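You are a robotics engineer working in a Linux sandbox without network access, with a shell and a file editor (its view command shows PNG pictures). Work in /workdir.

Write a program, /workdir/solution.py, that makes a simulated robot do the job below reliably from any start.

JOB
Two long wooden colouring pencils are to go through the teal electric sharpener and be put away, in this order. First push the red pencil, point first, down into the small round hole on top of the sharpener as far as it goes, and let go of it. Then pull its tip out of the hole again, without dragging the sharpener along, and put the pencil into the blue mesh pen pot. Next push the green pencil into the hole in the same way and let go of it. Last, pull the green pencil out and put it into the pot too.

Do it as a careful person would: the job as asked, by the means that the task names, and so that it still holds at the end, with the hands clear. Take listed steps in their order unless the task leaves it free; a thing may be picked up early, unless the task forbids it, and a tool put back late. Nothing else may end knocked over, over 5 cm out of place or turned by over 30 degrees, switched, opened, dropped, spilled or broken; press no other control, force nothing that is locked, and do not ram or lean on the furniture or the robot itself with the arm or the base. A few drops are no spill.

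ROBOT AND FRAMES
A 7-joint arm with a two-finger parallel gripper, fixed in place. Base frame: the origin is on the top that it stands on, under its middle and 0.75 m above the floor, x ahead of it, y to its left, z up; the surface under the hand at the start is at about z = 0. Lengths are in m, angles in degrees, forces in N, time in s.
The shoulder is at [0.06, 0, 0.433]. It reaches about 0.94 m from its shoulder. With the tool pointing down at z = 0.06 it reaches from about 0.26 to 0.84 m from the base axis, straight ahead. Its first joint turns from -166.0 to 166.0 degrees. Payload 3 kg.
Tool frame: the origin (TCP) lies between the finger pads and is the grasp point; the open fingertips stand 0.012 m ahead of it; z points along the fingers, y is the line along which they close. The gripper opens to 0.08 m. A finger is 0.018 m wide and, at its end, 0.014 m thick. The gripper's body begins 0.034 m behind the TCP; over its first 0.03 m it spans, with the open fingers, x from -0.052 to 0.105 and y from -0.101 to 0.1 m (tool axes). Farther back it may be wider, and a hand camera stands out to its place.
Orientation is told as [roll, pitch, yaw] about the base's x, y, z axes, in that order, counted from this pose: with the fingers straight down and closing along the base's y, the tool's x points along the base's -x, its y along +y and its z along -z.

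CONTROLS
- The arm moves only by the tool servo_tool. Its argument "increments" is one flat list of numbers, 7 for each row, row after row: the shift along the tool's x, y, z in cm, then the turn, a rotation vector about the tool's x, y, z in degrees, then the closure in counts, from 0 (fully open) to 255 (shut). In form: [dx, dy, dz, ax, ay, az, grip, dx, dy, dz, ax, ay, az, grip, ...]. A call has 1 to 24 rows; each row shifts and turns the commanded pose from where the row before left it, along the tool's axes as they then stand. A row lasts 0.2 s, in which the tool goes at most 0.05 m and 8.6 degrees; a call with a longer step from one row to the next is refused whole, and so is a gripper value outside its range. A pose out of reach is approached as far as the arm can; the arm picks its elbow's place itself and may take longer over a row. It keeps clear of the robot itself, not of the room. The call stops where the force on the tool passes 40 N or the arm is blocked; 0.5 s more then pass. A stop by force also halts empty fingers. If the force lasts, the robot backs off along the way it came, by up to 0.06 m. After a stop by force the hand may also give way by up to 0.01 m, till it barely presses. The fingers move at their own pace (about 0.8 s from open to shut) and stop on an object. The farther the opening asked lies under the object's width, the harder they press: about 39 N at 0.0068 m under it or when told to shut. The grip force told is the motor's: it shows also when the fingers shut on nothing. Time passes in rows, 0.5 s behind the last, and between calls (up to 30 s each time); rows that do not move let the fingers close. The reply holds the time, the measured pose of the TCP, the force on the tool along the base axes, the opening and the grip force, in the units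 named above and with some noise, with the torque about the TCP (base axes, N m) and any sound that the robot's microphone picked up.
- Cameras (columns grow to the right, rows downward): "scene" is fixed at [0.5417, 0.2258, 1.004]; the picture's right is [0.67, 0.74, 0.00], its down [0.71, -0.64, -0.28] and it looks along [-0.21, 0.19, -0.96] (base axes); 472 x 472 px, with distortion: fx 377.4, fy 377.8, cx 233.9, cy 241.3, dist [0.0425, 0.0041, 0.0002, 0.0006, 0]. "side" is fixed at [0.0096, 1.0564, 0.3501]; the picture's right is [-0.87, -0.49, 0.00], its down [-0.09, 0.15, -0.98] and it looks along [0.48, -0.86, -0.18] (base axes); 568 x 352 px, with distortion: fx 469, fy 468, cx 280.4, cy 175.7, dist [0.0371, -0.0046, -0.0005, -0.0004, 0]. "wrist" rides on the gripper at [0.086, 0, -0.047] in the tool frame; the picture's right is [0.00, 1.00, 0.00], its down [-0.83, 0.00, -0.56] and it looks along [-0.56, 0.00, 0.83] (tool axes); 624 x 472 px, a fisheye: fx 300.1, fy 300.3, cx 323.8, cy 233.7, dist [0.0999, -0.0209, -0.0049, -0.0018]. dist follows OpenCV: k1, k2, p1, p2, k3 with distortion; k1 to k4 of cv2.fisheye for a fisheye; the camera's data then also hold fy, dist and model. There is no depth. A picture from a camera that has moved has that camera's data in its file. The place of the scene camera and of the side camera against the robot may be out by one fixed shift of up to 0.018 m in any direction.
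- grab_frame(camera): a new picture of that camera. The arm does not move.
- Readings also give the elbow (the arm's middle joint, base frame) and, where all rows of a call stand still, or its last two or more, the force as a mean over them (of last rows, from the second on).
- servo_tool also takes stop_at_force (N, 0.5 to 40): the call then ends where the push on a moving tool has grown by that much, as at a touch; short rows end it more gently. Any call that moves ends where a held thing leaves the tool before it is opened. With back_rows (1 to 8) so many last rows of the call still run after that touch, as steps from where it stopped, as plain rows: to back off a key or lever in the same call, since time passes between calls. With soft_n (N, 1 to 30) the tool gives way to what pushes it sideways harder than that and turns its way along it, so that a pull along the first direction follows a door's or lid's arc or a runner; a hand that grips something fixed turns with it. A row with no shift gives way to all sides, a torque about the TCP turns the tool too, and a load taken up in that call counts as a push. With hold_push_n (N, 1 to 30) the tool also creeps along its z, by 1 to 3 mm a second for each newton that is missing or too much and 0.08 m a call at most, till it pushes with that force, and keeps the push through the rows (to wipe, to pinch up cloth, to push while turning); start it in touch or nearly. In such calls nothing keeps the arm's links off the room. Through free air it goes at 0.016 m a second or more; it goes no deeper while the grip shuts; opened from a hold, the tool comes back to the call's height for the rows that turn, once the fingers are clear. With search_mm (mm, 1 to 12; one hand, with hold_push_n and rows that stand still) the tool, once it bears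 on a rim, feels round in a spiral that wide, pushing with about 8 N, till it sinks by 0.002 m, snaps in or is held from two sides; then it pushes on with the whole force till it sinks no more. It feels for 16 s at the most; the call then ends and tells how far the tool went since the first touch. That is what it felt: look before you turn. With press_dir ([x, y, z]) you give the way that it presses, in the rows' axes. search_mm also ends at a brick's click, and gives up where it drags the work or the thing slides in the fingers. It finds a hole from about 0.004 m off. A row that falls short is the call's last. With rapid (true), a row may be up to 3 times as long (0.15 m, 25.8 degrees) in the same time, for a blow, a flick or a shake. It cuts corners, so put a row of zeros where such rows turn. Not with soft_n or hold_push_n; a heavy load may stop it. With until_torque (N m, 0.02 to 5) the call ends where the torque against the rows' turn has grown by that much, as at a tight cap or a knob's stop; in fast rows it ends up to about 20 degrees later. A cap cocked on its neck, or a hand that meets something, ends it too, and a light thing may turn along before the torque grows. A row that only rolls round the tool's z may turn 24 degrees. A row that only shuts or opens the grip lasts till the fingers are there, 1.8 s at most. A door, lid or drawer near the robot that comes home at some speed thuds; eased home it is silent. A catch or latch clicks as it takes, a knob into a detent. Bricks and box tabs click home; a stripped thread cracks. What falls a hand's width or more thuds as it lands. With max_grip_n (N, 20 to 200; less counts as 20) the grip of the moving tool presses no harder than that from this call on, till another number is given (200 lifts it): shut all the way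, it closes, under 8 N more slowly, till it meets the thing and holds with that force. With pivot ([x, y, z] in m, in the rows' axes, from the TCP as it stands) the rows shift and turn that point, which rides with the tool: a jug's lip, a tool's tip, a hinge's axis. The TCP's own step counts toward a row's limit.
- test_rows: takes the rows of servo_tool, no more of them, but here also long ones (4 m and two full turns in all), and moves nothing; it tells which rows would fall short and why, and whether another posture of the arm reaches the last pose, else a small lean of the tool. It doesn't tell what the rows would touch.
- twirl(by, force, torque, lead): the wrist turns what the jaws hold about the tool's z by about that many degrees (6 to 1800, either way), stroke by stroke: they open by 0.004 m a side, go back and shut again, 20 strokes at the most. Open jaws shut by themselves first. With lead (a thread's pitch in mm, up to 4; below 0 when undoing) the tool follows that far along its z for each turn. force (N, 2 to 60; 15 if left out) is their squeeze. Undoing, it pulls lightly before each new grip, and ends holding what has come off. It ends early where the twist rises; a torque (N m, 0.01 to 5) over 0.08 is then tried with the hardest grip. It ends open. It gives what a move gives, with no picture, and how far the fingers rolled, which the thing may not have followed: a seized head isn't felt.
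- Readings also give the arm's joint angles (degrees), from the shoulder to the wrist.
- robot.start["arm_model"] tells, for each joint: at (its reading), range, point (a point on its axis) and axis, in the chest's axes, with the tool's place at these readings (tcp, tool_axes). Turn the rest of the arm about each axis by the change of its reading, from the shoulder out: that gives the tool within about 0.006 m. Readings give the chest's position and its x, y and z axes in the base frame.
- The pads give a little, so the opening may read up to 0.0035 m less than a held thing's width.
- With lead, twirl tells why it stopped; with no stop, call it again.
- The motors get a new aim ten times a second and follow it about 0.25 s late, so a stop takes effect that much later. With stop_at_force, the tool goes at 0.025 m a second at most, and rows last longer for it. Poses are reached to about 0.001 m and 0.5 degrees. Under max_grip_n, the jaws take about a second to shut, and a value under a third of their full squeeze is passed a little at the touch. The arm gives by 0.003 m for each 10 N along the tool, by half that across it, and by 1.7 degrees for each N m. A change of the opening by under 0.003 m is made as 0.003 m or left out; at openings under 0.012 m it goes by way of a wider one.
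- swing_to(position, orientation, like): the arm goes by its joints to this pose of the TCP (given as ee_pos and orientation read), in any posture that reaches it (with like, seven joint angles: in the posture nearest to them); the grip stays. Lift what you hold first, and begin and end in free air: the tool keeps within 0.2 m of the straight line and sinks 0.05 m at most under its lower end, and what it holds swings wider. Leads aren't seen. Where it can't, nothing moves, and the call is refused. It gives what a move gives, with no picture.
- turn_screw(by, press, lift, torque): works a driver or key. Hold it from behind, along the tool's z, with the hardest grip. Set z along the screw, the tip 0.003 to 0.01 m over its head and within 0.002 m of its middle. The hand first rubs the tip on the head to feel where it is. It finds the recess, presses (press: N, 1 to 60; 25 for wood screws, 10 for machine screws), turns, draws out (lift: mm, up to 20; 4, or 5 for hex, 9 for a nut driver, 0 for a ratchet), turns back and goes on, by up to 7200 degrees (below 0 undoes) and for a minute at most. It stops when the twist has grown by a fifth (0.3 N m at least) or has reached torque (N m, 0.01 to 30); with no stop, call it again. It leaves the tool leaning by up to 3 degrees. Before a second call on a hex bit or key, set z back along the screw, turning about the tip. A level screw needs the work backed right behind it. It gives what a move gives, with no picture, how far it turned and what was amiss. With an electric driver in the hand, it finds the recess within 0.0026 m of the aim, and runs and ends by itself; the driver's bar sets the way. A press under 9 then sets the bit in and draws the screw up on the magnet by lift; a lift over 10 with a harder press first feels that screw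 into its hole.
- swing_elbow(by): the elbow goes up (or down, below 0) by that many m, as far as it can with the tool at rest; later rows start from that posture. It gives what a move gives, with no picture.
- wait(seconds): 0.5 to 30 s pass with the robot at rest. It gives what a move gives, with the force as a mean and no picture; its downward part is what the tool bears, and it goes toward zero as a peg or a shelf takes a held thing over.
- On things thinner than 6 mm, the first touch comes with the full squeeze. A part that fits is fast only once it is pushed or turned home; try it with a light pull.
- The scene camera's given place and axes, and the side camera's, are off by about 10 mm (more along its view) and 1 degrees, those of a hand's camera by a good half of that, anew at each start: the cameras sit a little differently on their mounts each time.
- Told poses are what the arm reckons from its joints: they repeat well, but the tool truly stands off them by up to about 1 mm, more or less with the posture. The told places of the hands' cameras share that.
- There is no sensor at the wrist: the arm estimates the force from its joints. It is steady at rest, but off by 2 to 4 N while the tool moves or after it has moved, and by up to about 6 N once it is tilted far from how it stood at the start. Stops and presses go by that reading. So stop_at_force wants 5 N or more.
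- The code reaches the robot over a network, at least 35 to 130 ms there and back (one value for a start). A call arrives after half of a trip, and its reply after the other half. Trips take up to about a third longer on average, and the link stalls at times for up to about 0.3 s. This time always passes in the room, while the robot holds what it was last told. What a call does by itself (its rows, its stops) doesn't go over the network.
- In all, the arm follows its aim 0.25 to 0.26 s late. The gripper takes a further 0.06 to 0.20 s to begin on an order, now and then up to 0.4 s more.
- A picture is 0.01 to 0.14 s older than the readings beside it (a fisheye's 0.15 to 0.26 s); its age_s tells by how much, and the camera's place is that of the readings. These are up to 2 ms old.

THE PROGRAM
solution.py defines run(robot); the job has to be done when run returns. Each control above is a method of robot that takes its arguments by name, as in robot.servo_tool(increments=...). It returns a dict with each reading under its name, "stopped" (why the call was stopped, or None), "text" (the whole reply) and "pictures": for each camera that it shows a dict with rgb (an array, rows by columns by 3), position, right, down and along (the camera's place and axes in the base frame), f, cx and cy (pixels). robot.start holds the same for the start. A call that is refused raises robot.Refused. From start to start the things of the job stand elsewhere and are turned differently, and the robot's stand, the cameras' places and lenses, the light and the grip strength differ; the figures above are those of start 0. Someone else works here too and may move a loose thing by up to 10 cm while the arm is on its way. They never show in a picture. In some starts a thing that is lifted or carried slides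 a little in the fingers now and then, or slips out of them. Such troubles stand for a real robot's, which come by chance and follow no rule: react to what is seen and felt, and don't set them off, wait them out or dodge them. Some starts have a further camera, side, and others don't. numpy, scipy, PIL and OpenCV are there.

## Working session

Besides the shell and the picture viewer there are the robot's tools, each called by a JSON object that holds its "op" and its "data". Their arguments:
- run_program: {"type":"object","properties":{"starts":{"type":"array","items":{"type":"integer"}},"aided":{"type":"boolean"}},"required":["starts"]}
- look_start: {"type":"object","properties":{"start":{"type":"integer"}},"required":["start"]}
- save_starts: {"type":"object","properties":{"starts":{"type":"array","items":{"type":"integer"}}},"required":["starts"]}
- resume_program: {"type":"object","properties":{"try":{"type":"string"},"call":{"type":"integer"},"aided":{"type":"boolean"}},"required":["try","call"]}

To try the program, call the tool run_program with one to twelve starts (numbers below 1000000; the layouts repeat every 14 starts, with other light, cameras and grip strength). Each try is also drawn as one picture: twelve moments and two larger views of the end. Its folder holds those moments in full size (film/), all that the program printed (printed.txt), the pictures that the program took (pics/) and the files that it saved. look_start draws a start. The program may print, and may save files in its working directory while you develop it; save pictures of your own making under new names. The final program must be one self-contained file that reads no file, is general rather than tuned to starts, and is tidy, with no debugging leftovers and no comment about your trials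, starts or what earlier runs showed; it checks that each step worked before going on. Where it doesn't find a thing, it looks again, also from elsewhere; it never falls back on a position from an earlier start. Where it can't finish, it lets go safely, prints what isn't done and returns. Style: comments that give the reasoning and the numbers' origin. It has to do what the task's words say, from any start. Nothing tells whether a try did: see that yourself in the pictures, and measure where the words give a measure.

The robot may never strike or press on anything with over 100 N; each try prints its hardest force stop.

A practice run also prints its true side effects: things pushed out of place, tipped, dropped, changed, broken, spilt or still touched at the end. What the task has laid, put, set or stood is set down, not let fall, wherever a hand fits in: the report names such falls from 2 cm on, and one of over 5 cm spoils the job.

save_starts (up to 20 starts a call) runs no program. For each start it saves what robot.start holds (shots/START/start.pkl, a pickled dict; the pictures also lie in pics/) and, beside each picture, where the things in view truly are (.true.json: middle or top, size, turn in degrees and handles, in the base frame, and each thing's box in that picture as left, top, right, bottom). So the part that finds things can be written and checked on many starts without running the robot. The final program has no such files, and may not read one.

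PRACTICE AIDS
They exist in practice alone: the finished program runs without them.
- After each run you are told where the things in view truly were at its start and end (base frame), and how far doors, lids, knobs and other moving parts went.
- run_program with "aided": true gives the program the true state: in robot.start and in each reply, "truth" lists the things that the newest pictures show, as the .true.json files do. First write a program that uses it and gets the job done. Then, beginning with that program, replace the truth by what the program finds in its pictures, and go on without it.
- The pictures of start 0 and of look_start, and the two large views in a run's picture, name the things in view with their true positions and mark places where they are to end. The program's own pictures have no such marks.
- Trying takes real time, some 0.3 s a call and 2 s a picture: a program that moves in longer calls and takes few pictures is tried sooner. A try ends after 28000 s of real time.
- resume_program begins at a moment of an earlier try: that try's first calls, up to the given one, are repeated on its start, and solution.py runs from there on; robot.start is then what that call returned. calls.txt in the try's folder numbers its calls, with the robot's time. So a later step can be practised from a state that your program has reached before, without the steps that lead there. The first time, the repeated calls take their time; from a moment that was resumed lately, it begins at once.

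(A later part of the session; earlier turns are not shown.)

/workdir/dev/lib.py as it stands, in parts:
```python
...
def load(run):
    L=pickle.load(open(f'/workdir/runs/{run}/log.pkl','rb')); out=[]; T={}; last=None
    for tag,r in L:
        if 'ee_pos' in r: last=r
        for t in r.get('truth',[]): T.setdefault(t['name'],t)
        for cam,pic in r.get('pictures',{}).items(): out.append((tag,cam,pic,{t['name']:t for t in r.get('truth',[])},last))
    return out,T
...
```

{"op": "run_program", "data": {"starts": [434418,445619,512414,523615,534816,546017,557218,568419,579620,590821,602022,613223]}}

```text
start 434418: the program ran to its end; ended at 337 s after 219 calls; force stops 0; side effects: none; picture: runs/035_start434418/film.png
truly, at the start (base frame, m): blunt colouring pencil middle [0.604, 0.329, 0.004], turned -135.0 degrees; sharpener's mouth top [0.578, 0.218, 0.08], turned -161.0 degrees; pen pot middle [0.533, 0.547, 0.049], turned 60.0 degrees; colouring pencil middle [0.292, 0.274, 0.004], turned -135.0 degrees; electric pencil sharpener middle [0.584, 0.201, 0.059], turned -161.0 degrees; felt pen cap middle [0.428, 0.071, 0.006], turned -49.0 degrees; felt pen middle [0.352, 0.081, 0.006], turned -48.0 degrees; wine felt pen middle [0.341, 0.09, 0.006], turned 42.0 degrees; felt pen middle [0.333, 0.101, 0.006], turned -48.0 degrees; felt pen middle [0.362, 0.071, 0.006], turned -48.0 degrees; felt pen middle [0.372, 0.059, 0.006], turned -48.0 degrees; lime felt pen middle [0.381, 0.049, 0.006], turned -49.0 degrees; forest felt pen middle [0.4, 0.029, 0.006], turned -49.0 degrees; sky felt pen middle [0.411, 0.021, 0.006], turned -49.0 degrees; felt pen middle [0.384, 0.033, 0.006], turned -49.0 degrees; navy felt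 pen middle [0.42, 0.011, 0.006], turned 41.0 degrees
truly, at the end (base frame, m): blunt colouring pencil middle [0.536, 0.562, 0.074], turned -69.0 degrees; sharpener's mouth top [0.578, 0.218, 0.08], turned -161.0 degrees; pen pot middle [0.533, 0.548, 0.049], turned 60.0 degrees; colouring pencil middle [0.523, 0.56, 0.076], turned -18.0 degrees; electric pencil sharpener middle [0.584, 0.201, 0.059], turned -161.0 degrees; left lamp head middle [0.694, -0.116, 0.332], turned to 0.0 degrees (shut 0.0, open -35.0); shavings tray middle [0.574, 0.23, 0.027], turned -161.0 degrees
truly, parts that move: left lamp head turns from 0 (shut) to -35 (open) degrees: 0 at the start, 0 to 0 on the way, 0 at the end; left table drawer slides from 0 (shut) to 320 (open) mm: 0 at the start, 0 to 0 on the way, 0 at the end
Both pencils have been through the sharpener and stand in the pot.

start 445619: the program ran to its end; ended at 402 s after 229 calls; force stops 0; side effects: none; picture: runs/035_start445619/film.png
truly, at the start (base frame, m): blunt colouring pencil middle [0.604, 0.4, 0.004], turned -135.0 degrees; sharpener's mouth top [0.561, 0.254, 0.08], turned -1.0 degrees; pen pot middle [0.492, 0.6, 0.049], turned -59.0 degrees; colouring pencil middle [0.292, 0.345, 0.004], turned -135.0 degrees; felt pen middle [0.362, 0.142, 0.006], turned -48.0 degrees; felt pen middle [0.372, 0.13, 0.006], turned -48.0 degrees; felt pen middle [0.352, 0.151, 0.006], turned -48.0 degrees; left lamp head middle [0.694, -0.045, 0.332], turned to 0.0 degrees (shut 0.0, open -35.0); lime felt pen middle [0.381, 0.12, 0.006], turned -49.0 degrees; wine felt pen middle [0.341, 0.16, 0.006], turned 42.0 degrees; felt pen middle [0.333, 0.171, 0.006], turned -48.0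 degrees; felt pen middle [0.384, 0.104, 0.006], turned -49.0 degrees; forest felt pen middle [0.4, 0.1, 0.006], turned -49.0 degrees; felt pen cap middle [0.427, 0.142, 0.006], turned -49.0 degrees; sky felt pen middle [0.411, 0.092, 0.006], turned -49.0 degrees; felt pen cap middle [0.319, 0.104, 0.006], turned -48.0 degrees
truly, at the end (base frame, m): blunt colouring pencil middle [0.485, 0.611, 0.074], turned 5.0 degrees; sharpener's mouth top [0.561, 0.254, 0.08], turned -1.0 degrees; pen pot middle [0.491, 0.599, 0.049], turned -59.0 degrees; colouring pencil middle [0.478, 0.609, 0.076], turned 53.0 degrees; electric pencil sharpener middle [0.561, 0.272, 0.059], turned -1.0 degrees; left lamp head middle [0.694, -0.045, 0.332], turned to 0.0 degrees (shut 0.0, open -35.0); shavings tray middle [0.561, 0.241, 0.027], turned -1.0 degrees
truly, parts that move: left lamp head turns from 0 (shut) to -35 (open) degrees: 0 at the start, 0 to 0 on the way, 0 at the end
Both pencils have been through the sharpener and stand in the pot.

start 512414: the program ran to its end; ended at 249 s after 169 calls; force stops 0; side effects: none; picture: runs/035_start512414/film.png
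truly, at the start (base frame, m): blunt colouring pencil middle [0.569, 0.365, 0.004], turned -135.0 degrees; sharpener's mouth top [0.472, 0.18, 0.08], turned -135.0 degrees; pen pot middle [0.612, 0.579, 0.049], turned -166.0 degrees; colouring pencil middle [0.256, 0.309, 0.004], turned -135.0 degrees; electric pencil sharpener middle [0.485, 0.167, 0.059], turned -135.0 degrees; left lamp head middle [0.658, -0.081, 0.332], turned to 0.0 degrees (shut 0.0, open -35.0); shavings tray middle [0.463, 0.189, 0.027], turned -135.0 degrees; felt pen cap middle [0.392, 0.107, 0.006], turned -49.0 degrees; magenta felt pen cap middle [0.452, 0.047, 0.006], turned -50.0 degrees; eraser middle [0.559, 0.071, 0.006], turned -110.0 degrees; rust felt pen cap middle [0.468, 0.025, 0.006], turned -50.0 degrees; sky felt pen middle [0.376, 0.056, 0.006], turned -49.0 degrees; navy felt pen middle [0.385, 0.046, 0.006], turned 41.0 degrees; forest felt pen middle [0.365, 0.064, 0.006], turned -49.0 degrees; felt pen middle [0.396, 0.035, 0.006], turned -49.0 degrees; raspberry felt pen middle [0.407, 0.027, 0.006], turned -50.0 degrees
truly, at the end (base frame, m): blunt colouring pencil middle [0.613, 0.593, 0.074], turned -9.0 degrees; sharpener's mouth top [0.472, 0.18, 0.08], turned -135.0 degrees; pen pot middle [0.612, 0.579, 0.049], turned -166.0 degrees; colouring pencil middle [0.605, 0.594, 0.075], turned 41.0 degrees; left lamp head middle [0.658, -0.081, 0.332], turned to 0.0 degrees (shut 0.0, open -35.0); electric pencil sharpener middle [0.485, 0.167, 0.059], turned -135.0 degrees; shavings tray middle [0.463, 0.189, 0.027], turned -135.0 degrees
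truly, parts that move: left lamp head turns from 0 (shut) to -35 (open) degrees: 0 at the start, 0 to 0 on the way, 0 at the end; left table drawer slides from 0 (shut) to 320 (open) mm: 0 at the start, 0 to 0 on the way, 0 at the end
Both pencils have been through the sharpener and stand in the pot.

start 523615: the program ran to its end; ended at 269 s after 175 calls; force stops 0; side effects: none; picture: runs/035_start523615/film.png
truly, at the start (base frame, m): blunt colouring pencil middle [0.604, 0.329, 0.004], turned -135.0 degrees; sharpener's mouth top [0.495, 0.14, 0.08], turned -87.0 degrees; pen pot middle [0.518, 0.547, 0.049], turned 9.0 degrees; colouring pencil middle [0.292, 0.274, 0.004], turned -135.0 degrees; electric pencil sharpener middle [0.513, 0.141, 0.059], turned -87.0 degrees; shavings tray middle [0.482, 0.139, 0.027], turned -87.0 degrees; felt pen cap middle [0.428, 0.071, 0.006], turned -49.0 degrees; felt pen middle [0.352, 0.081, 0.006], turned -48.0 degrees; felt pen middle [0.362, 0.071, 0.006], turned -48.0 degrees; wine felt pen middle [0.341, 0.09, 0.006], turned 42.0 degrees; felt pen middle [0.333, 0.101, 0.006], turned -48.0 degrees; felt pen middle [0.372, 0.059, 0.006], turned -48.0 degrees; lime felt pen middle [0.381, 0.049, 0.006], turned -49.0 degrees; forest felt pen middle [0.4, 0.029, 0.006], turned -49.0 degrees; sky felt pen middle [0.411, 0.021, 0.006], turned -49.0 degrees; navy felt pen middle [0.42, 0.011, 0.006], turned 41.0 degrees
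truly, at the end (base frame, m): blunt colouring pencil middle [0.519, 0.56, 0.074], turned 24.0 degrees; sharpener's mouth top [0.495, 0.14, 0.08], turned -87.0 degrees; pen pot middle [0.518, 0.547, 0.049], turned 9.0 degrees; colouring pencil middle [0.509, 0.56, 0.076], turned -57.0 degrees; electric pencil sharpener middle [0.513, 0.141, 0.059], turned -87.0 degrees; left lamp head middle [0.694, -0.116, 0.332], turned to 0.0 degrees (shut 0.0, open -35.0); shavings tray middle [0.482, 0.139, 0.027], turned -87.0 degrees
truly, parts that move: left lamp head turns from 0 (shut) to -35 (open) degrees: 0 at the start, 0 to 0 on the way, 0 at the end
Both pencils have been through the sharpener and stand in the pot.

start 534816: the program ran to its end; ended at 248 s after 170 calls; force stops 0; side effects: none; picture: runs/035_start534816/film.png
truly, at the start (base frame, m): blunt colouring pencil middle [0.604, 0.4, 0.004], turned -135.0 degrees; sharpener's mouth top [0.539, 0.198, 0.08], turned 58.0 degrees; pen pot middle [0.638, 0.607, 0.049], turned -89.0 degrees; colouring pencil middle [0.292, 0.345, 0.004], turned -135.0 degrees; left lamp head middle [0.694, -0.045, 0.332], turned to 0.0 degrees (shut 0.0, open -35.0); felt pen cap middle [0.452, -0.034, 0.006], turned -51.0 degrees; felt pen cap middle [0.444, -0.023, 0.006], turned -50.0 degrees; felt pen cap middle [0.433, -0.015, 0.006], turned -50.0 degrees; felt pen middle [0.497, 0.003, 0.006], turned -51.0 degrees; felt pen middle [0.489, 0.013, 0.006], turned -50.0 degrees; rust felt pen middle [0.459, 0.024, 0.006], turned -50.0 degrees; felt pen middle [0.478, 0.022, 0.006], turned -50.0 degrees; salmon felt pen cap middle [0.414, 0.003, 0.006], turned -50.0 degrees; salmon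 felt pen middle [0.458, 0.04, 0.006], turned -50.0 degrees; magenta felt pen middle [0.443, 0.045, 0.006], turned -50.0 degrees; raspberry felt pen cap middle [0.398, 0.025, 0.006], turned -50.0 degrees
truly, at the end (base frame, m): blunt colouring pencil middle [0.64, 0.621, 0.074], turned 32.0 degrees; sharpener's mouth top [0.539, 0.198, 0.08], turned 58.0 degrees; pen pot middle [0.638, 0.607, 0.049], turned -89.0 degrees; colouring pencil middle [0.632, 0.622, 0.076], turned 9.0 degrees; left lamp head middle [0.694, -0.045, 0.332], turned to 0.0 degrees (shut 0.0, open -35.0); electric pencil sharpener middle [0.524, 0.207, 0.059], turned 58.0 degrees; shavings tray middle [0.55, 0.191, 0.027], turned 58.0 degrees
truly, parts that move: left lamp head turns from 0 (shut) to -35 (open) degrees: 0 at the start, 0 to 0 on the way, 0 at the end
Both pencils have been through the sharpener and stand in the pot.

start 546017: the program ran to its end; ended at 322 s after 210 calls; force stops 0; side effects: none; picture: runs/035_start546017/film.png
truly, at the start (base frame, m): blunt colouring pencil middle [0.604, 0.4, 0.004], turned -135.0 degrees; sharpener's mouth top [0.549, 0.251, 0.08], turned 126.0 degrees; pen pot middle [0.641, 0.609, 0.049], turned -174.0 degrees; colouring pencil middle [0.292, 0.345, 0.004], turned -135.0 degrees; left lamp head middle [0.694, -0.045, 0.332], turned to 0.0 degrees (shut 0.0, open -35.0); felt pen middle [0.478, 0.022, 0.006], turned -50.0 degrees; salmon felt pen middle [0.458, 0.04, 0.006], turned -50.0 degrees; felt pen middle [0.489, 0.013, 0.006], turned -50.0 degrees; rust felt pen cap middle [0.504, 0.061, 0.006], turned -50.0 degrees; magenta felt pen cap middle [0.487, 0.082, 0.006], turned -50.0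 degrees; raspberry felt pen middle [0.442, 0.062, 0.006], turned -50.0 degrees; felt pen middle [0.497, 0.003, 0.006], turned -51.0 degrees; rust felt pen middle [0.459, 0.024, 0.006], turned -50.0 degrees; magenta felt pen middle [0.443, 0.045, 0.006], turned -50.0 degrees; felt pen middle [0.432, 0.071, 0.006], turned -49.0 degrees; navy felt pen middle [0.42, 0.082, 0.006], turned 41.0 degrees
truly, at the end (base frame, m): blunt colouring pencil middle [0.647, 0.622, 0.074], turned 149.0 degrees; sharpener's mouth top [0.549, 0.251, 0.08], turned 126.0 degrees; pen pot middle [0.641, 0.609, 0.049], turned -174.0 degrees; colouring pencil middle [0.637, 0.625, 0.076], turned 29.0 degrees; left lamp head middle [0.694, -0.045, 0.332], turned to 0.0 degrees (shut 0.0, open -35.0); electric pencil sharpener middle [0.535, 0.24, 0.059], turned 126.0 degrees; shavings tray middle [0.56, 0.259, 0.027], turned 126.0 degrees
truly, parts that move: left lamp head turns from 0 (shut) to -35 (open) degrees: 0 at the start, 0 to 0 on the way, 0 at the end; left table drawer slides from 0 (shut) to 320 (open) mm: 0 at the start, 0 to 0 on the way, 0 at the end
Both pencils have been through the sharpener and stand in the pot.

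start 557218: the program ran to its end; ended at 349 s after 226 calls; force stops 0; side effects: none; picture: runs/035_start557218/film.png
truly, at the start (base frame, m): blunt colouring pencil middle [0.604, 0.4, 0.004], turned -135.0 degrees; sharpener's mouth top [0.516, 0.229, 0.08], turned -87.0 degrees; pen pot middle [0.491, 0.395, 0.049], turned 76.0 degrees; colouring pencil middle [0.292, 0.345, 0.004], turned -135.0 degrees; felt pen middle [0.333, 0.171, 0.006], turned -48.0 degrees; wine felt pen middle [0.341, 0.16, 0.006], turned 42.0 degrees; felt pen middle [0.352, 0.151, 0.006], turned -48.0 degrees; felt pen cap middle [0.29, 0.133, 0.006], turned -48.0 degrees; felt pen middle [0.362, 0.142, 0.006], turned -48.0 degrees; wine felt pen cap middle [0.299, 0.122, 0.006], turned 42.0 degrees; electric pencil sharpener middle [0.534, 0.23, 0.059], turned -87.0 degrees; felt pen middle [0.372, 0.13, 0.006], turned -48.0 degrees; shavings tray middle [0.503, 0.228, 0.027], turned -87.0 degrees; felt pen cap middle [0.309, 0.113, 0.006], turned -48.0 degrees; lime felt pen middle [0.381, 0.12, 0.006], turned -49.0 degrees; felt pen cap middle [0.319, 0.104, 0.006], turned -48.0 degrees
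truly, at the end (base frame, m): blunt colouring pencil middle [0.399, 0.441, 0.074], turned -1.0 degrees; sharpener's mouth top [0.516, 0.229, 0.08], turned -87.0 degrees; pen pot middle [0.405, 0.428, 0.049], turned 76.0 degrees; colouring pencil middle [0.413, 0.443, 0.075], turned 58.0 degrees; electric pencil sharpener middle [0.534, 0.23, 0.059], turned -87.0 degrees
truly, parts that move: left lamp head turns from 0 (shut) to -35 (open) degrees: 0 at the start, 0 to 0 on the way, 0 at the end
red pencil: the pot is no longer where it was
Both pencils have been through the sharpener and stand in the pot.

start 568419: the program ran to its end; ended at 329 s after 209 calls; force stops 1, the hardest at 40 N; side effects: none; picture: runs/035_start568419/film.png
truly, at the start (base frame, m): blunt colouring pencil middle [0.604, 0.329, 0.004], turned -135.0 degrees; sharpener's mouth top [0.575, 0.174, 0.08], turned -9.0 degrees; pen pot middle [0.486, 0.533, 0.049], turned 61.0 degrees; colouring pencil middle [0.292, 0.274, 0.004], turned -135.0 degrees; left lamp head middle [0.694, -0.116, 0.332], turned to 0.0 degrees (shut 0.0, open -35.0); electric pencil sharpener middle [0.577, 0.192, 0.059], turned -9.0 degrees; magenta felt pen cap middle [0.487, 0.012, 0.006], turned -50.0 degrees; rust felt pen cap middle [0.504, -0.01, 0.006], turned -50.0 degrees; raspberry felt pen middle [0.442, -0.009, 0.006], turned -50.0 degrees; felt pen middle [0.432, 0.0, 0.006], turned -49.0 degrees; felt pen cap middle [0.428, 0.071, 0.006], turned -49.0 degrees; navy felt pen middle [0.42, 0.011, 0.006], turned 41.0 degrees; salmon felt pen middle [0.458, -0.03, 0.006], turned -50.0 degrees; sky felt pen middle [0.411, 0.021, 0.006], turned -49.0 degrees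; felt pen middle [0.478, -0.049, 0.006], turned -50.0 degrees; forest felt pen middle [0.4, 0.029, 0.006], turned -49.0 degrees
truly, at the end (base frame, m): blunt colouring pencil middle [0.477, 0.545, 0.074], turned -116.0 degrees; sharpener's mouth top [0.575, 0.174, 0.08], turned -9.0 degrees; pen pot middle [0.486, 0.533, 0.049], turned 61.0 degrees; colouring pencil middle [0.484, 0.548, 0.076], turned -16.0 degrees; electric pencil sharpener middle [0.577, 0.192, 0.059], turned -9.0 degrees; left lamp head middle [0.694, -0.116, 0.332], turned to 0.0 degrees (shut 0.0, open -35.0); shavings tray middle [0.573, 0.161, 0.027], turned -9.0 degrees
truly, parts that move: left lamp head turns from 0 (shut) to -35 (open) degrees: 0 at the start, 0 to 0 on the way, 0 at the end; left table drawer slides from 0 (shut) to 320 (open) mm: 0 at the start, 0 to 0 on the way, 0 at the end
Both pencils have been through the sharpener and stand in the pot.

start 579620: the program ran to its end; ended at 326 s after 215 calls; force stops 1, the hardest at 40 N; side effects: none; picture: runs/035_start579620/film.png
truly, at the start (base frame, m): blunt colouring pencil middle [0.604, 0.329, 0.004], turned -135.0 degrees; sharpener's mouth top [0.596, 0.172, 0.08], turned 134.0 degrees; pen pot middle [0.601, 0.57, 0.049], turned 6.0 degrees; colouring pencil middle [0.292, 0.274, 0.004], turned -135.0 degrees; left lamp head middle [0.694, -0.116, 0.332], turned to 0.0 degrees (shut 0.0, open -35.0); rust felt pen cap middle [0.504, -0.01, 0.006], turned -50.0 degrees; magenta felt pen cap middle [0.487, 0.011, 0.006], turned -50.0 degrees; salmon felt pen middle [0.458, -0.031, 0.006], turned -50.0 degrees; electric pencil sharpener middle [0.583, 0.16, 0.059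], turned 134.0 degrees; raspberry felt pen middle [0.442, -0.009, 0.006], turned -50.0 degrees; felt pen middle [0.478, -0.049, 0.006], turned -50.0 degrees; felt pen middle [0.489, -0.057, 0.006], turned -50.0 degrees; felt pen middle [0.432, 0.0, 0.006], turned -49.0 degrees; magenta felt pen middle [0.443, -0.026, 0.006], turned -50.0 degrees; rust felt pen middle [0.459, -0.047, 0.006], turned -50.0 degrees; felt pen middle [0.497, -0.068, 0.006], turned -51.0 degrees
truly, at the end (base frame, m): blunt colouring pencil middle [0.601, 0.584, 0.074], turned 62.0 degrees; sharpener's mouth top [0.596, 0.172, 0.08], turned 134.0 degrees; pen pot middle [0.601, 0.57, 0.049], turned 6.0 degrees; colouring pencil middle [0.591, 0.585, 0.077], turned 2.0 degrees; left lamp head middle [0.694, -0.116, 0.332], turned to 0.0 degrees (shut 0.0, open -35.0); electric pencil sharpener middle [0.583, 0.16, 0.059], turned 134.0 degrees; shavings tray middle [0.605, 0.181, 0.027], turned 134.0 degrees
truly, parts that move: left lamp head turns from 0 (shut) to -35 (open) degrees: 0 at the start, 0 to 0 on the way, 0 at the end; left table drawer slides from 0 (shut) to 320 (open) mm: 0 at the start, 0 to 0 on the way, 0 at the end
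Both pencils have been through the sharpener and stand in the pot.

start 590821: the program ran to its end; ended at 333 s after 215 calls; force stops 0; side effects: none; picture: runs/035_start590821/film.png
truly, at the start (base frame, m): blunt colouring pencil middle [0.604, 0.4, 0.004], turned -135.0 degrees; sharpener's mouth top [0.581, 0.293, 0.08], turned 168.0 degrees; pen pot middle [0.571, 0.595, 0.049], turned -45.0 degrees; colouring pencil middle [0.292, 0.345, 0.004], turned -135.0 degrees; left lamp head middle [0.694, -0.045, 0.332], turned to 0.0 degrees (shut 0.0, open -35.0); electric pencil sharpener middle [0.577, 0.276, 0.059], turned 168.0 degrees; shavings tray middle [0.583, 0.306, 0.027], turned 168.0 degrees; eraser middle [0.594, 0.106, 0.006], turned -110.0 degrees; magenta felt pen cap middle [0.487, 0.082, 0.006], turned -50.0 degrees; felt pen cap middle [0.427, 0.142, 0.006], turned -49.0 degrees; rust felt pen cap middle [0.504, 0.061, 0.006], turned -50.0 degrees; raspberry felt pen middle [0.442, 0.062, 0.006], turned -50.0 degrees; felt pen middle [0.432, 0.071, 0.006], turned -49.0 degrees; navy felt pen middle [0.42, 0.082, 0.006], turned 41.0 degrees; sky felt pen middle [0.411, 0.092, 0.006], turned -49.0 degrees; forest felt pen middle [0.4, 0.1, 0.006], turned -49.0 degrees
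truly, at the end (base frame, m): blunt colouring pencil middle [0.569, 0.609, 0.074], turned 25.0 degrees; sharpener's mouth top [0.581, 0.293, 0.08], turned 168.0 degrees; pen pot middle [0.571, 0.595, 0.049], turned -45.0 degrees; colouring pencil middle [0.559, 0.608, 0.076], turned 25.0 degrees; left lamp head middle [0.694, -0.045, 0.332], turned to 0.0 degrees (shut 0.0, open -35.0); electric pencil sharpener middle [0.577, 0.276, 0.059], turned 168.0 degrees; shavings tray middle [0.583, 0.306, 0.027], turned 168.0 degrees
truly, parts that move: left lamp head turns from 0 (shut) to -35 (open) degrees: 0 at the start, 0 to 0 on the way, 0 at the end; left table drawer slides from 0 (shut) to 320 (open) mm: 0 at the start, 0 to 0 on the way, 0 at the end
Both pencils have been through the sharpener and stand in the pot.

start 602022: the program ran to its end; ended at 252 s after 173 calls; force stops 0; side effects: none; picture: runs/035_start602022/film.png
truly, at the start (base frame, m): blunt colouring pencil middle [0.604, 0.4, 0.004], turned -135.0 degrees; sharpener's mouth top [0.77, 0.094, 0.08], turned -67.0 degrees; pen pot middle [0.495, 0.562, 0.049], turned -140.0 degrees; colouring pencil middle [0.292, 0.345, 0.004], turned -135.0 degrees; left lamp head middle [0.694, -0.045, 0.332], turned to 0.0 degrees (shut 0.0, open -35.0); magenta felt pen cap middle [0.487, 0.082, 0.006], turned -50.0 degrees; raspberry felt pen middle [0.442, 0.062, 0.006], turned -50.0 degrees; felt pen middle [0.432, 0.071, 0.006], turned -49.0 degrees; navy felt pen middle [0.42, 0.082, 0.006], turned 41.0 degrees; sky felt pen middle [0.411, 0.092, 0.006], turned -49.0 degrees; salmon felt pen middle [0.458, 0.04, 0.006], turned -50.0 degrees; rust felt pen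 cap middle [0.504, 0.061, 0.006], turned -50.0 degrees; felt pen cap middle [0.427, 0.142, 0.006], turned -49.0 degrees; forest felt pen middle [0.4, 0.1, 0.006], turned -49.0 degrees; magenta felt pen middle [0.443, 0.045, 0.006], turned -50.0 degrees; felt pen middle [0.478, 0.022, 0.006], turned -50.0 degrees
truly, at the end (base frame, m): blunt colouring pencil middle [0.494, 0.576, 0.074], turned -6.0 degrees; sharpener's mouth top [0.77, 0.094, 0.08], turned -67.0 degrees; pen pot middle [0.495, 0.561, 0.049], turned -140.0 degrees; colouring pencil middle [0.501, 0.578, 0.077], turned -27.0 degrees; left lamp head middle [0.694, -0.045, 0.332], turned to 0.0 degrees (shut 0.0, open -35.0)
truly, parts that move: left lamp head turns from 0 (shut) to -35 (open) degrees: 0 at the start, 0 to 0 on the way, 0 at the end; left lamp switch turns from -12 (shut) to 12 (open) degrees: 12 at the start, 12 to 12 on the way, 12 at the end
Both pencils have been through the sharpener and stand in the pot.

start 613223: the program ran to its end; ended at 335 s after 206 calls; force stops 0; side effects: none; picture: runs/035_start613223/film.png
truly, at the start (base frame, m): blunt colouring pencil middle [0.569, 0.365, 0.004], turned -135.0 degrees; sharpener's mouth top [0.523, 0.214, 0.08], turned -128.0 degrees; pen pot middle [0.707, 0.373, 0.049], turned 44.0 degrees; colouring pencil middle [0.256, 0.309, 0.004], turned -135.0 degrees; electric pencil sharpener middle [0.537, 0.203, 0.059], turned -128.0 degrees; shavings tray middle [0.512, 0.222, 0.027], turned -127.0 degrees; felt pen middle [0.297, 0.136, 0.006], turned -48.0 degrees; wine felt pen middle [0.306, 0.125, 0.006], turned 42.0 degrees
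truly, at the end (base frame, m): blunt colouring pencil middle [0.721, 0.369, 0.074], turned -26.0 degrees; sharpener's mouth top [0.523, 0.214, 0.08], turned -128.0 degrees; pen pot middle [0.707, 0.373, 0.049], turned 44.0 degrees; colouring pencil middle [0.72, 0.361, 0.077], turned -92.0 degrees; left lamp head middle [0.658, -0.081, 0.332], turned to 0.0 degrees (shut 0.0, open -35.0); electric pencil sharpener middle [0.537, 0.203, 0.059], turned -128.0 degrees; shavings tray middle [0.512, 0.222, 0.027], turned -127.0 degrees
truly, parts that move: left lamp head turns from 0 (shut) to -35 (open) degrees: 0 at the start, 0 to 0 on the way, 0 at the end; left table drawer slides from 0 (shut) to 320 (open) mm: 0 at the start, 0 to 0 on the way, 0 at the end
Both pencils have been through the sharpener and stand in the pot.
```

```bash
cd /workdir; cat runs/035_start557218/pics/007_wrist.json | head -c 600; echo; cat > dev/x5.py <<'E'
import glob,json,os,sys,cv2,numpy as np
# free-standing views: two pictures in a row, camera high over the sharpener, 5 cm apart sideways
tiles=[]
for d in sorted(glob.glob('/workdir/runs/%s_*'%sys.argv[1])):
    P=[(f,json.load(open(f[:-3]+'json'))) for f in sorted(glob.glob(d+'/pics/*_wrist.png'))]
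    got=[]
    for (f,a),(g,b) in zip(P,P[1:]):
        pa,pb=np.array(a['position']),np.array(b['position'])
        if abs(np.linalg.norm(pa-pb)-0.05)<0.003 and abs(pa[2]-pb[2])<0.004 and pa[2]<0.36: got.append(g)
    print(os.path.basename(d),[os.path.basename(g)[:3] for g in got])
    for g in got:
        im=cv2.imread(g)[130:430,200:440].copy(); im=cv2.resize(im,(200,250),interpolation=cv2.INTER_AREA)
        cv2.putText(im,d[-6:],(3,16),0,0.55,(255,255,255),2); tiles.append(im)
while len(tiles)%6: tiles.append(0*tiles[0])
cv2.imwrite('/workdir/dev/s%s.png'%sys.argv[1],np.vstack([np.hstack(tiles[k:k+6]) for k in range(0,len(tiles),6)]))
E
python3 dev/x5.py 031; python3 dev/x5.py 035
for r in 568419 579620; do echo $r; awk '{printf "%s:%s:%.1f ", $1, substr($4,1,2), $2-p; p=$2} END{print ""}' runs/035_start$r/calls.txt | tr ' ' '\n' | sed -n '30,48p;66,76p;142,156p' | tr '\n' ' '; echo; done
```

```text
{"position": [0.3571, 0.4135, 0.4981], "right": [0.7492, 0.6624, 0.0037], "down": [0.5473, -0.6221, 0.5598], "along": [0.3731, -0.4173, -0.8286], "f": 300.1, "cx": 323.8, "cy": 233.7, "fy": 300.3, "dist": [0.0999, -0.0209, -0.0049, -0.0018], "model": "fisheye", "age_s": 0.22}
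031_start300006 ['071', '162']
031_start311207 ['072', '159']
031_start322408 ['072', '159']
031_start333609 ['130', '212']
031_start344810 ['079', '169']
031_start356011 ['120', '206']
031_start367212 ['116', '199']
031_start378413 ['116', '200']
031_start389614 ['071', '159']
031_start400815 ['125', '207']
031_start412016 ['126', '208']
031_start423217 ['123', '206']
035_start434418 ['120', '212']
035_start445619 ['146', '227']
035_start512414 ['072', '159']
035_start523615 ['078', '165']
035_start534816 ['073', '160']
035_start546017 ['121', '204']
035_start557218 ['076', '221']
035_start568419 ['117', '204']
035_start579620 ['126', '209']
035_start590821 ['124', '210']
035_start602022 ['076', '162']
035_start613223 ['117', '200']
568419
30:se:5.0 31:wa:1.1 32:gr:0.1 33:se:2.9 34:se:2.9 35:se:1.4 36:se:1.4 37:se:3.4 38:sw:1.9 39:se:1.7 40:wa:1.1 41:gr:0.1 42:se:1.7 43:se:2.6 44:se:3.3 45:se:1.4 46:se:1.0 47:se:3.1 48:se:1.8 66:se:1.9 67:se:5.0 68:wa:1.2 69:gr:0.1 70:se:2.8 71:se:2.6 72:se:1.6 73:se:1.5 74:se:2.9 75:sw:2.8 76:wa:1.1 142:wa:1.1 143:gr:0.2 144:se:2.8 145:se:2.5 146:se:1.7 147:se:1.6 148:se:2.9 149:sw:2.6 150:wa:1.1 151:gr:0.1 152:se:1.8 153:wa:1.1 154:gr:0.1 155:se:1.6 156:wa:1.1 
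579620
30:se:5.0 31:wa:1.1 32:gr:0.1 33:se:2.8 34:se:3.1 35:se:1.5 36:se:1.4 37:se:3.5 38:sw:2.2 39:se:1.6 40:wa:1.0 41:gr:0.1 42:se:1.6 43:se:2.6 44:se:3.6 45:se:1.6 46:se:1.2 47:se:2.8 48:se:1.7 66:se:1.9 67:se:5.0 68:wa:1.0 69:gr:0.1 70:se:2.8 71:se:3.0 72:se:1.3 73:se:1.4 74:se:2.9 75:sw:3.6 76:wa:1.1 142:sw:4.9 143:se:1.4 144:wa:1.0 145:gr:0.1 146:se:2.5 147:wa:1.1 148:gr:0.1 149:se:1.8 150:se:5.0 151:wa:1.1 152:gr:0.0 153:se:2.8 154:se:2.4 155:se:1.6 156:se:1.4 
```

View /workdir/runs/035_start557218/film.png

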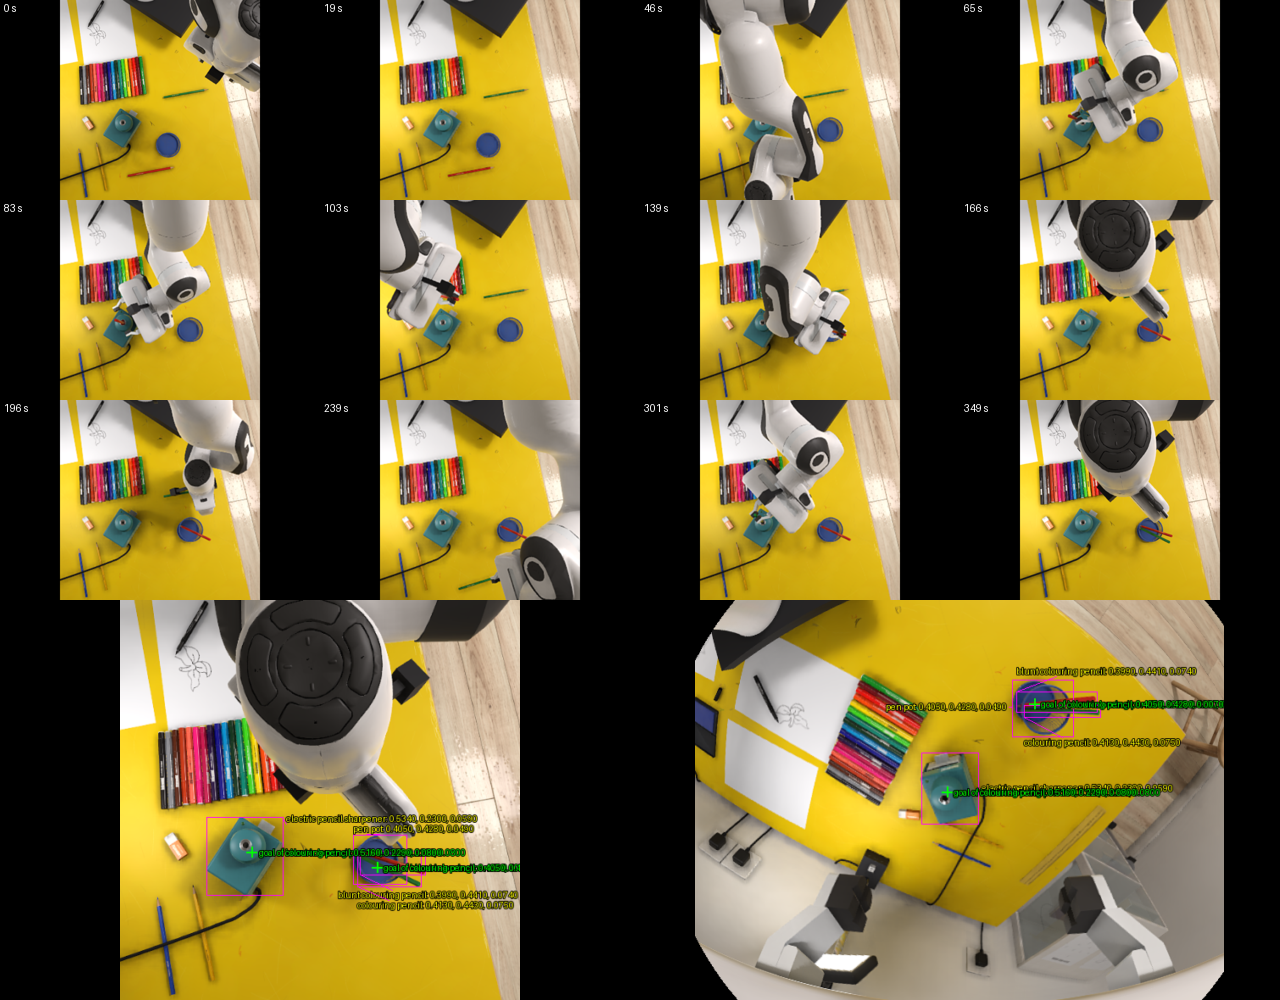

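View /workdir/dev/s031.png

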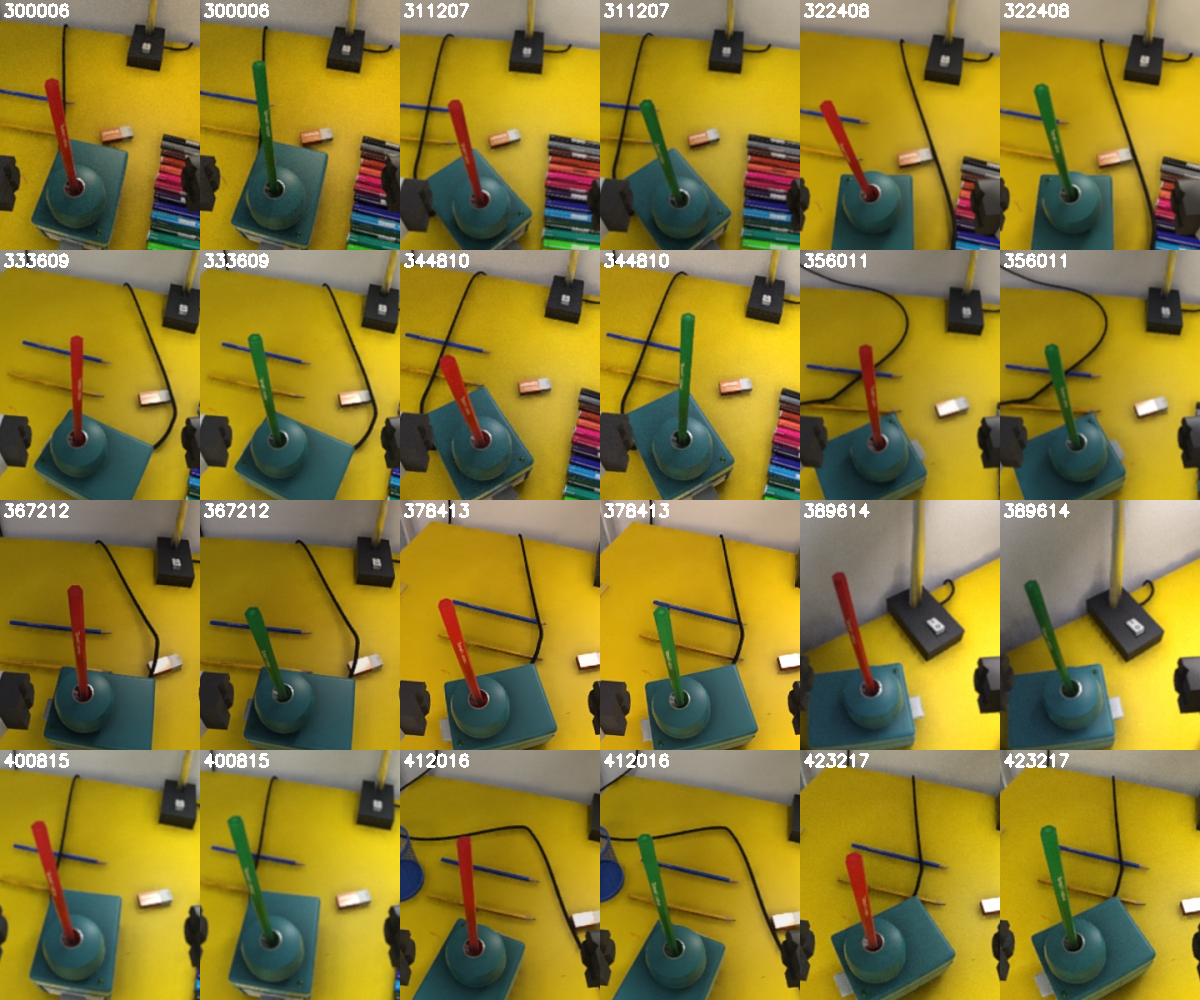

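View /workdir/dev/s035.png

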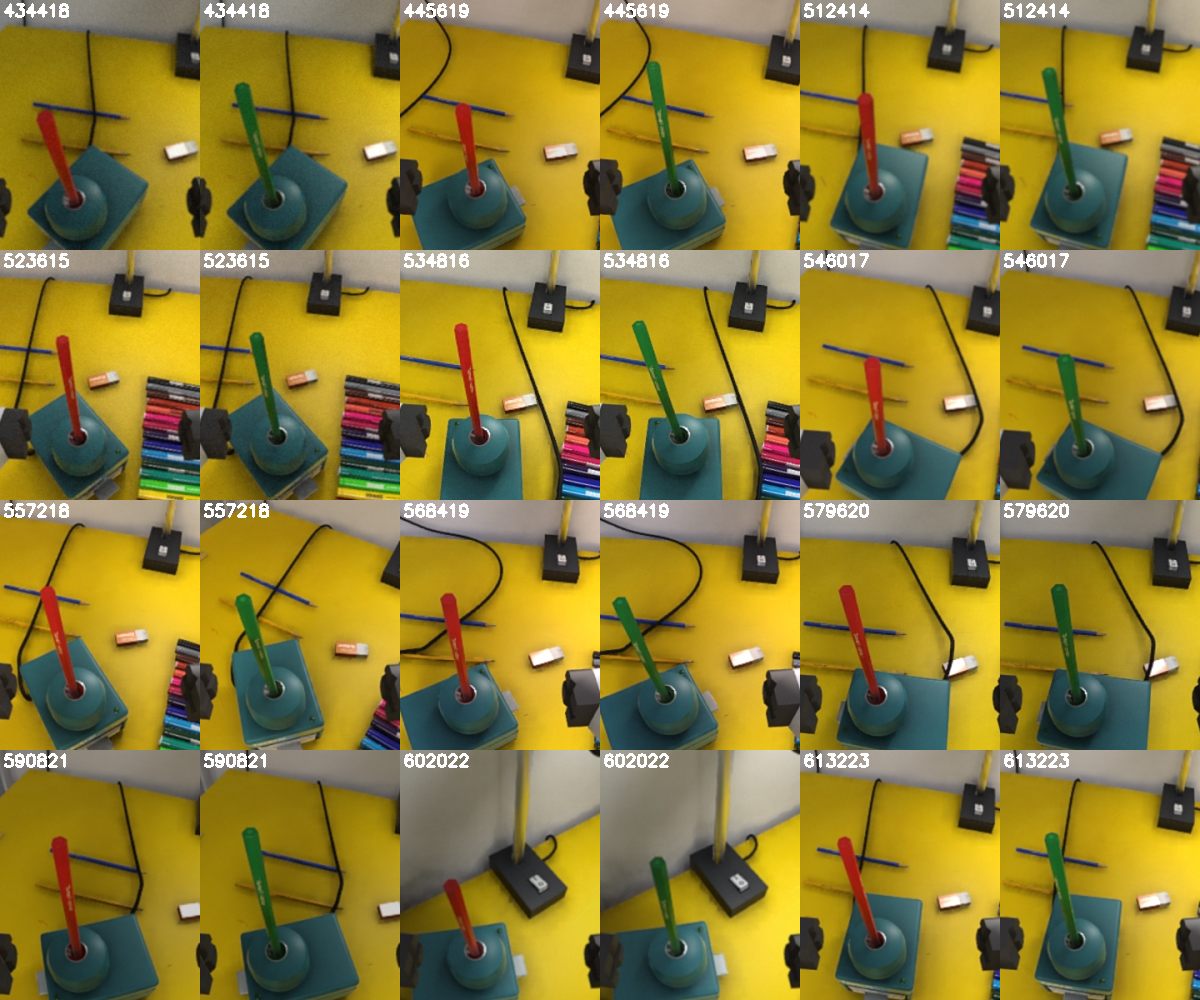

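```bash
cd /workdir; cat > solution.py <<'E'
def run(robot):
    s = robot.start
    print(s.get('stopped'), s.get('ee_pos'), s.get('wrist_force'), s.get('width'))
    for t in s.get('truth', []):
        if 'colouring' in t['name'] and t['centre'][2] > .14: print('STANDING', t['name'], t['foot_top_z'], t['tilt'])
E
python3 - <<'E'
import glob,os
for r,ps in (('568419',('117','204')),('579620',('126','209'))):
    d=f'/workdir/runs/035_start{r}'
    g=[int(l.split()[0]) for l in open(d+'/calls.txt') if 'grab_frame' in l]
    f=[os.path.basename(x)[:3] for x in sorted(glob.glob(d+'/pics/*_wrist.png'))][1:]
    print(r,len(g),len(f),[g[f.index(p)] for p in ps])
E
```

```text
568419 48 48 [95, 172]
579620 50 50 [104, 178]
```

{"op": "resume_program", "data": {"try": "035_start568419", "call": 145, "aided": true}}

```text
start 568419: the program ran to its end; ended at 238 s after 0 calls; force stops 1, the hardest at 40 N; side effects: none; picture: runs/036_start568419/film.png
truly, at the start (base frame, m): blunt colouring pencil middle [0.604, 0.329, 0.004], turned -135.0 degrees; sharpener's mouth top [0.575, 0.174, 0.08], turned -9.0 degrees; pen pot middle [0.486, 0.533, 0.049], turned 61.0 degrees; colouring pencil middle [0.292, 0.274, 0.004], turned -135.0 degrees; left lamp head middle [0.694, -0.116, 0.332], turned to 0.0 degrees (shut 0.0, open -35.0); electric pencil sharpener middle [0.577, 0.192, 0.059], turned -9.0 degrees; magenta felt pen cap middle [0.487, 0.012, 0.006], turned -50.0 degrees; rust felt pen cap middle [0.504, -0.01, 0.006], turned -50.0 degrees; raspberry felt pen middle [0.442, -0.009, 0.006], turned -50.0 degrees; felt pen middle [0.432, 0.0, 0.006], turned -49.0 degrees; felt pen cap middle [0.428, 0.071, 0.006], turned -49.0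 degrees; navy felt pen middle [0.42, 0.011, 0.006], turned 41.0 degrees; salmon felt pen middle [0.458, -0.03, 0.006], turned -50.0 degrees; sky felt pen middle [0.411, 0.021, 0.006], turned -49.0 degrees; felt pen middle [0.478, -0.049, 0.006], turned -50.0 degrees; forest felt pen middle [0.4, 0.029, 0.006], turned -49.0 degrees
truly, at the end (base frame, m): blunt colouring pencil middle [0.477, 0.545, 0.074], turned -116.0 degrees; sharpener's mouth top [0.575, 0.174, 0.08], turned -9.0 degrees; pen pot middle [0.486, 0.533, 0.049], turned 61.0 degrees; colouring pencil middle [0.292, 0.274, 0.004], turned -135.0 degrees; left table drawer middle [0.38, 0.256, -0.095], slid to 0.0 (shut 0.0, open 0.32); felt pen middle [0.333, 0.101, 0.006], turned -48.0 degrees; wine felt pen middle [0.341, 0.09, 0.006], turned 42.0 degrees; felt pen middle [0.352, 0.081, 0.006], turned -48.0 degrees; felt pen middle [0.362, 0.071, 0.006], turned -48.0 degrees; felt pen middle [0.372, 0.059, 0.006], turned -48.0 degrees; felt pen cap middle [0.29, 0.062, 0.006], turned -48.0 degrees; lime felt pen middle [0.381, 0.049, 0.006], turned -49.0 degrees; wine felt pen cap middle [0.299, 0.051, 0.006], turned 42.0 degrees; felt pen cap middle [0.428, 0.071, 0.006], turned -49.0 degrees; felt pen cap middle [0.309, 0.042, 0.006], turned -48.0 degrees; felt pen cap middle [0.319, 0.033, 0.006], turned -48.0 degrees
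truly, parts that move: left lamp head turns from 0 (shut) to -35 (open) degrees: 0 at the start, 0 to 0 on the way, 0 at the end; left table drawer slides from 0 (shut) to 320 (open) mm: 0 at the start, 0 to 0 on the way, 0 at the end
stopped in row 10: the force on the tool passed its limit at 40 N (the readings are from after the stop); the commanded pose is now the measured one [0.3276, 0.2381, 0.014] [-2.0, -1.6, 1.1] 0.0258
```

{"op": "resume_program", "data": {"try": "035_start579620", "call": 154, "aided": true}}

```text
start 579620: the program ran to its end; ended at 241 s after 0 calls; force stops 1, the hardest at 40 N; side effects: none; picture: runs/037_start579620/film.png
truly, at the start (base frame, m): blunt colouring pencil middle [0.604, 0.329, 0.004], turned -135.0 degrees; sharpener's mouth top [0.596, 0.172, 0.08], turned 134.0 degrees; pen pot middle [0.601, 0.57, 0.049], turned 6.0 degrees; colouring pencil middle [0.292, 0.274, 0.004], turned -135.0 degrees; left lamp head middle [0.694, -0.116, 0.332], turned to 0.0 degrees (shut 0.0, open -35.0); rust felt pen cap middle [0.504, -0.01, 0.006], turned -50.0 degrees; magenta felt pen cap middle [0.487, 0.011, 0.006], turned -50.0 degrees; salmon felt pen middle [0.458, -0.031, 0.006], turned -50.0 degrees; electric pencil sharpener middle [0.583, 0.16, 0.059], turned 134.0 degrees; raspberry felt pen middle [0.442, -0.009, 0.006], turned -50.0 degrees; felt pen middle [0.478, -0.049, 0.006], turned -50.0 degrees; felt pen middle [0.489, -0.057, 0.006], turned -50.0 degrees; felt pen middle [0.432, 0.0, 0.006], turned -49.0 degrees; magenta felt pen middle [0.443, -0.026, 0.006], turned -50.0 degrees; rust felt pen middle [0.459, -0.047, 0.006], turned -50.0 degrees; felt pen middle [0.497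, -0.068, 0.006], turned -51.0 degrees
truly, at the end (base frame, m): blunt colouring pencil middle [0.6, 0.584, 0.073], turned 65.0 degrees; sharpener's mouth top [0.596, 0.172, 0.08], turned 134.0 degrees; pen pot middle [0.601, 0.57, 0.049], turned 6.0 degrees; colouring pencil middle [0.292, 0.274, 0.004], turned -135.0 degrees; left table drawer middle [0.38, 0.256, -0.095], slid to 0.0 (shut 0.0, open 0.32); felt pen middle [0.333, 0.101, 0.006], turned -48.0 degrees; wine felt pen middle [0.341, 0.09, 0.006], turned 42.0 degrees; felt pen middle [0.352, 0.081, 0.006], turned -48.0 degrees; felt pen middle [0.362, 0.071, 0.006], turned -48.0 degrees; felt pen middle [0.372, 0.059, 0.006], turned -48.0 degrees; felt pen cap middle [0.29, 0.062, 0.006], turned -48.0 degrees; wine felt pen cap middle [0.299, 0.051, 0.006], turned 42.0 degrees; lime felt pen middle [0.381, 0.049, 0.006], turned -49.0 degrees; felt pen cap middle [0.428, 0.071, 0.006], turned -49.0 degrees; felt pen cap middle [0.309, 0.042, 0.006], turned -48.0 degrees; felt pen cap middle [0.319, 0.033, 0.006], turned -48.0 degrees
truly, parts that move: left lamp head turns from 0 (shut) to -35 (open) degrees: 0 at the start, 0 to 0 on the way, 0 at the end; left table drawer slides from 0 (shut) to 320 (open) mm: 0 at the start, 0 to 0 on the way, 0 at the end
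stopped in row 10: the force on the tool passed its limit at 40 N (the readings are from after the stop); the commanded pose is now the measured one [0.3268, 0.2379, 0.0141] [-1.7, -1.9, -0.5] 0.0263
```

{"op": "resume_program", "data": {"try": "035_start568419", "call": 172, "aided": true}}

```text
start 568419: the program ran to its end; ended at 274 s after 0 calls; force stops 1, the hardest at 40 N; side effects: none; picture: runs/038_start568419/film.png
truly, at the start (base frame, m): blunt colouring pencil middle [0.604, 0.329, 0.004], turned -135.0 degrees; sharpener's mouth top [0.575, 0.174, 0.08], turned -9.0 degrees; pen pot middle [0.486, 0.533, 0.049], turned 61.0 degrees; colouring pencil middle [0.292, 0.274, 0.004], turned -135.0 degrees; left lamp head middle [0.694, -0.116, 0.332], turned to 0.0 degrees (shut 0.0, open -35.0); electric pencil sharpener middle [0.577, 0.192, 0.059], turned -9.0 degrees; magenta felt pen cap middle [0.487, 0.012, 0.006], turned -50.0 degrees; rust felt pen cap middle [0.504, -0.01, 0.006], turned -50.0 degrees; raspberry felt pen middle [0.442, -0.009, 0.006], turned -50.0 degrees; felt pen middle [0.432, 0.0, 0.006], turned -49.0 degrees; felt pen cap middle [0.428, 0.071, 0.006], turned -49.0 degrees; navy felt pen middle [0.42, 0.011, 0.006], turned 41.0 degrees; salmon felt pen middle [0.458, -0.03, 0.006], turned -50.0 degrees; sky felt pen middle [0.411, 0.021, 0.006], turned -49.0 degrees; felt pen middle [0.478, -0.049, 0.006], turned -50.0 degrees; forest felt pen middle [0.4, 0.029, 0.006], turned -49.0 degrees
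truly, at the end (base frame, m): blunt colouring pencil middle [0.477, 0.545, 0.074], turned -116.0 degrees; sharpener's mouth top [0.575, 0.174, 0.08], turned -9.0 degrees; pen pot middle [0.486, 0.533, 0.049], turned 61.0 degrees; colouring pencil middle [0.574, 0.177, 0.168], turned -125.0 degrees; electric pencil sharpener middle [0.577, 0.192, 0.059], turned -9.0 degrees; shavings tray middle [0.573, 0.161, 0.027], turned -9.0 degrees; felt pen cap middle [0.428, 0.071, 0.006], turned -49.0 degrees; eraser middle [0.594, 0.036, 0.006], turned -110.0 degrees; magenta felt pen cap middle [0.487, 0.012, 0.006], turned -50.0 degrees; pencil middle [0.69, 0.169, 0.004], turned -38.0 degrees; felt pen middle [0.372, 0.059, 0.006], turned -48.0 degrees; felt pen middle [0.362, 0.071, 0.006], turned -48.0 degrees; lime felt pen middle [0.381, 0.049, 0.006], turned -49.0 degrees; forest felt pen middle [0.4, 0.029, 0.006], turned -49.0 degrees; felt pen middle [0.352, 0.081, 0.006], turned -48.0 degrees; sky felt pen middle [0.411, 0.021, 0.006], turned -49.0 degrees
truly, parts that move: left lamp head turns from 0 (shut) to -35 (open) degrees: 0 at the start, 0 to 0 on the way, 0 at the end; left table drawer slides from 0 (shut) to 320 (open) mm: 0 at the start, 0 to 0 on the way, 0 at the end
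None [0.5172, 0.1847, 0.2512] [1.2, 1.0, -3.0] 0.0706
STANDING colouring pencil [0.081, 0.256] 177
```

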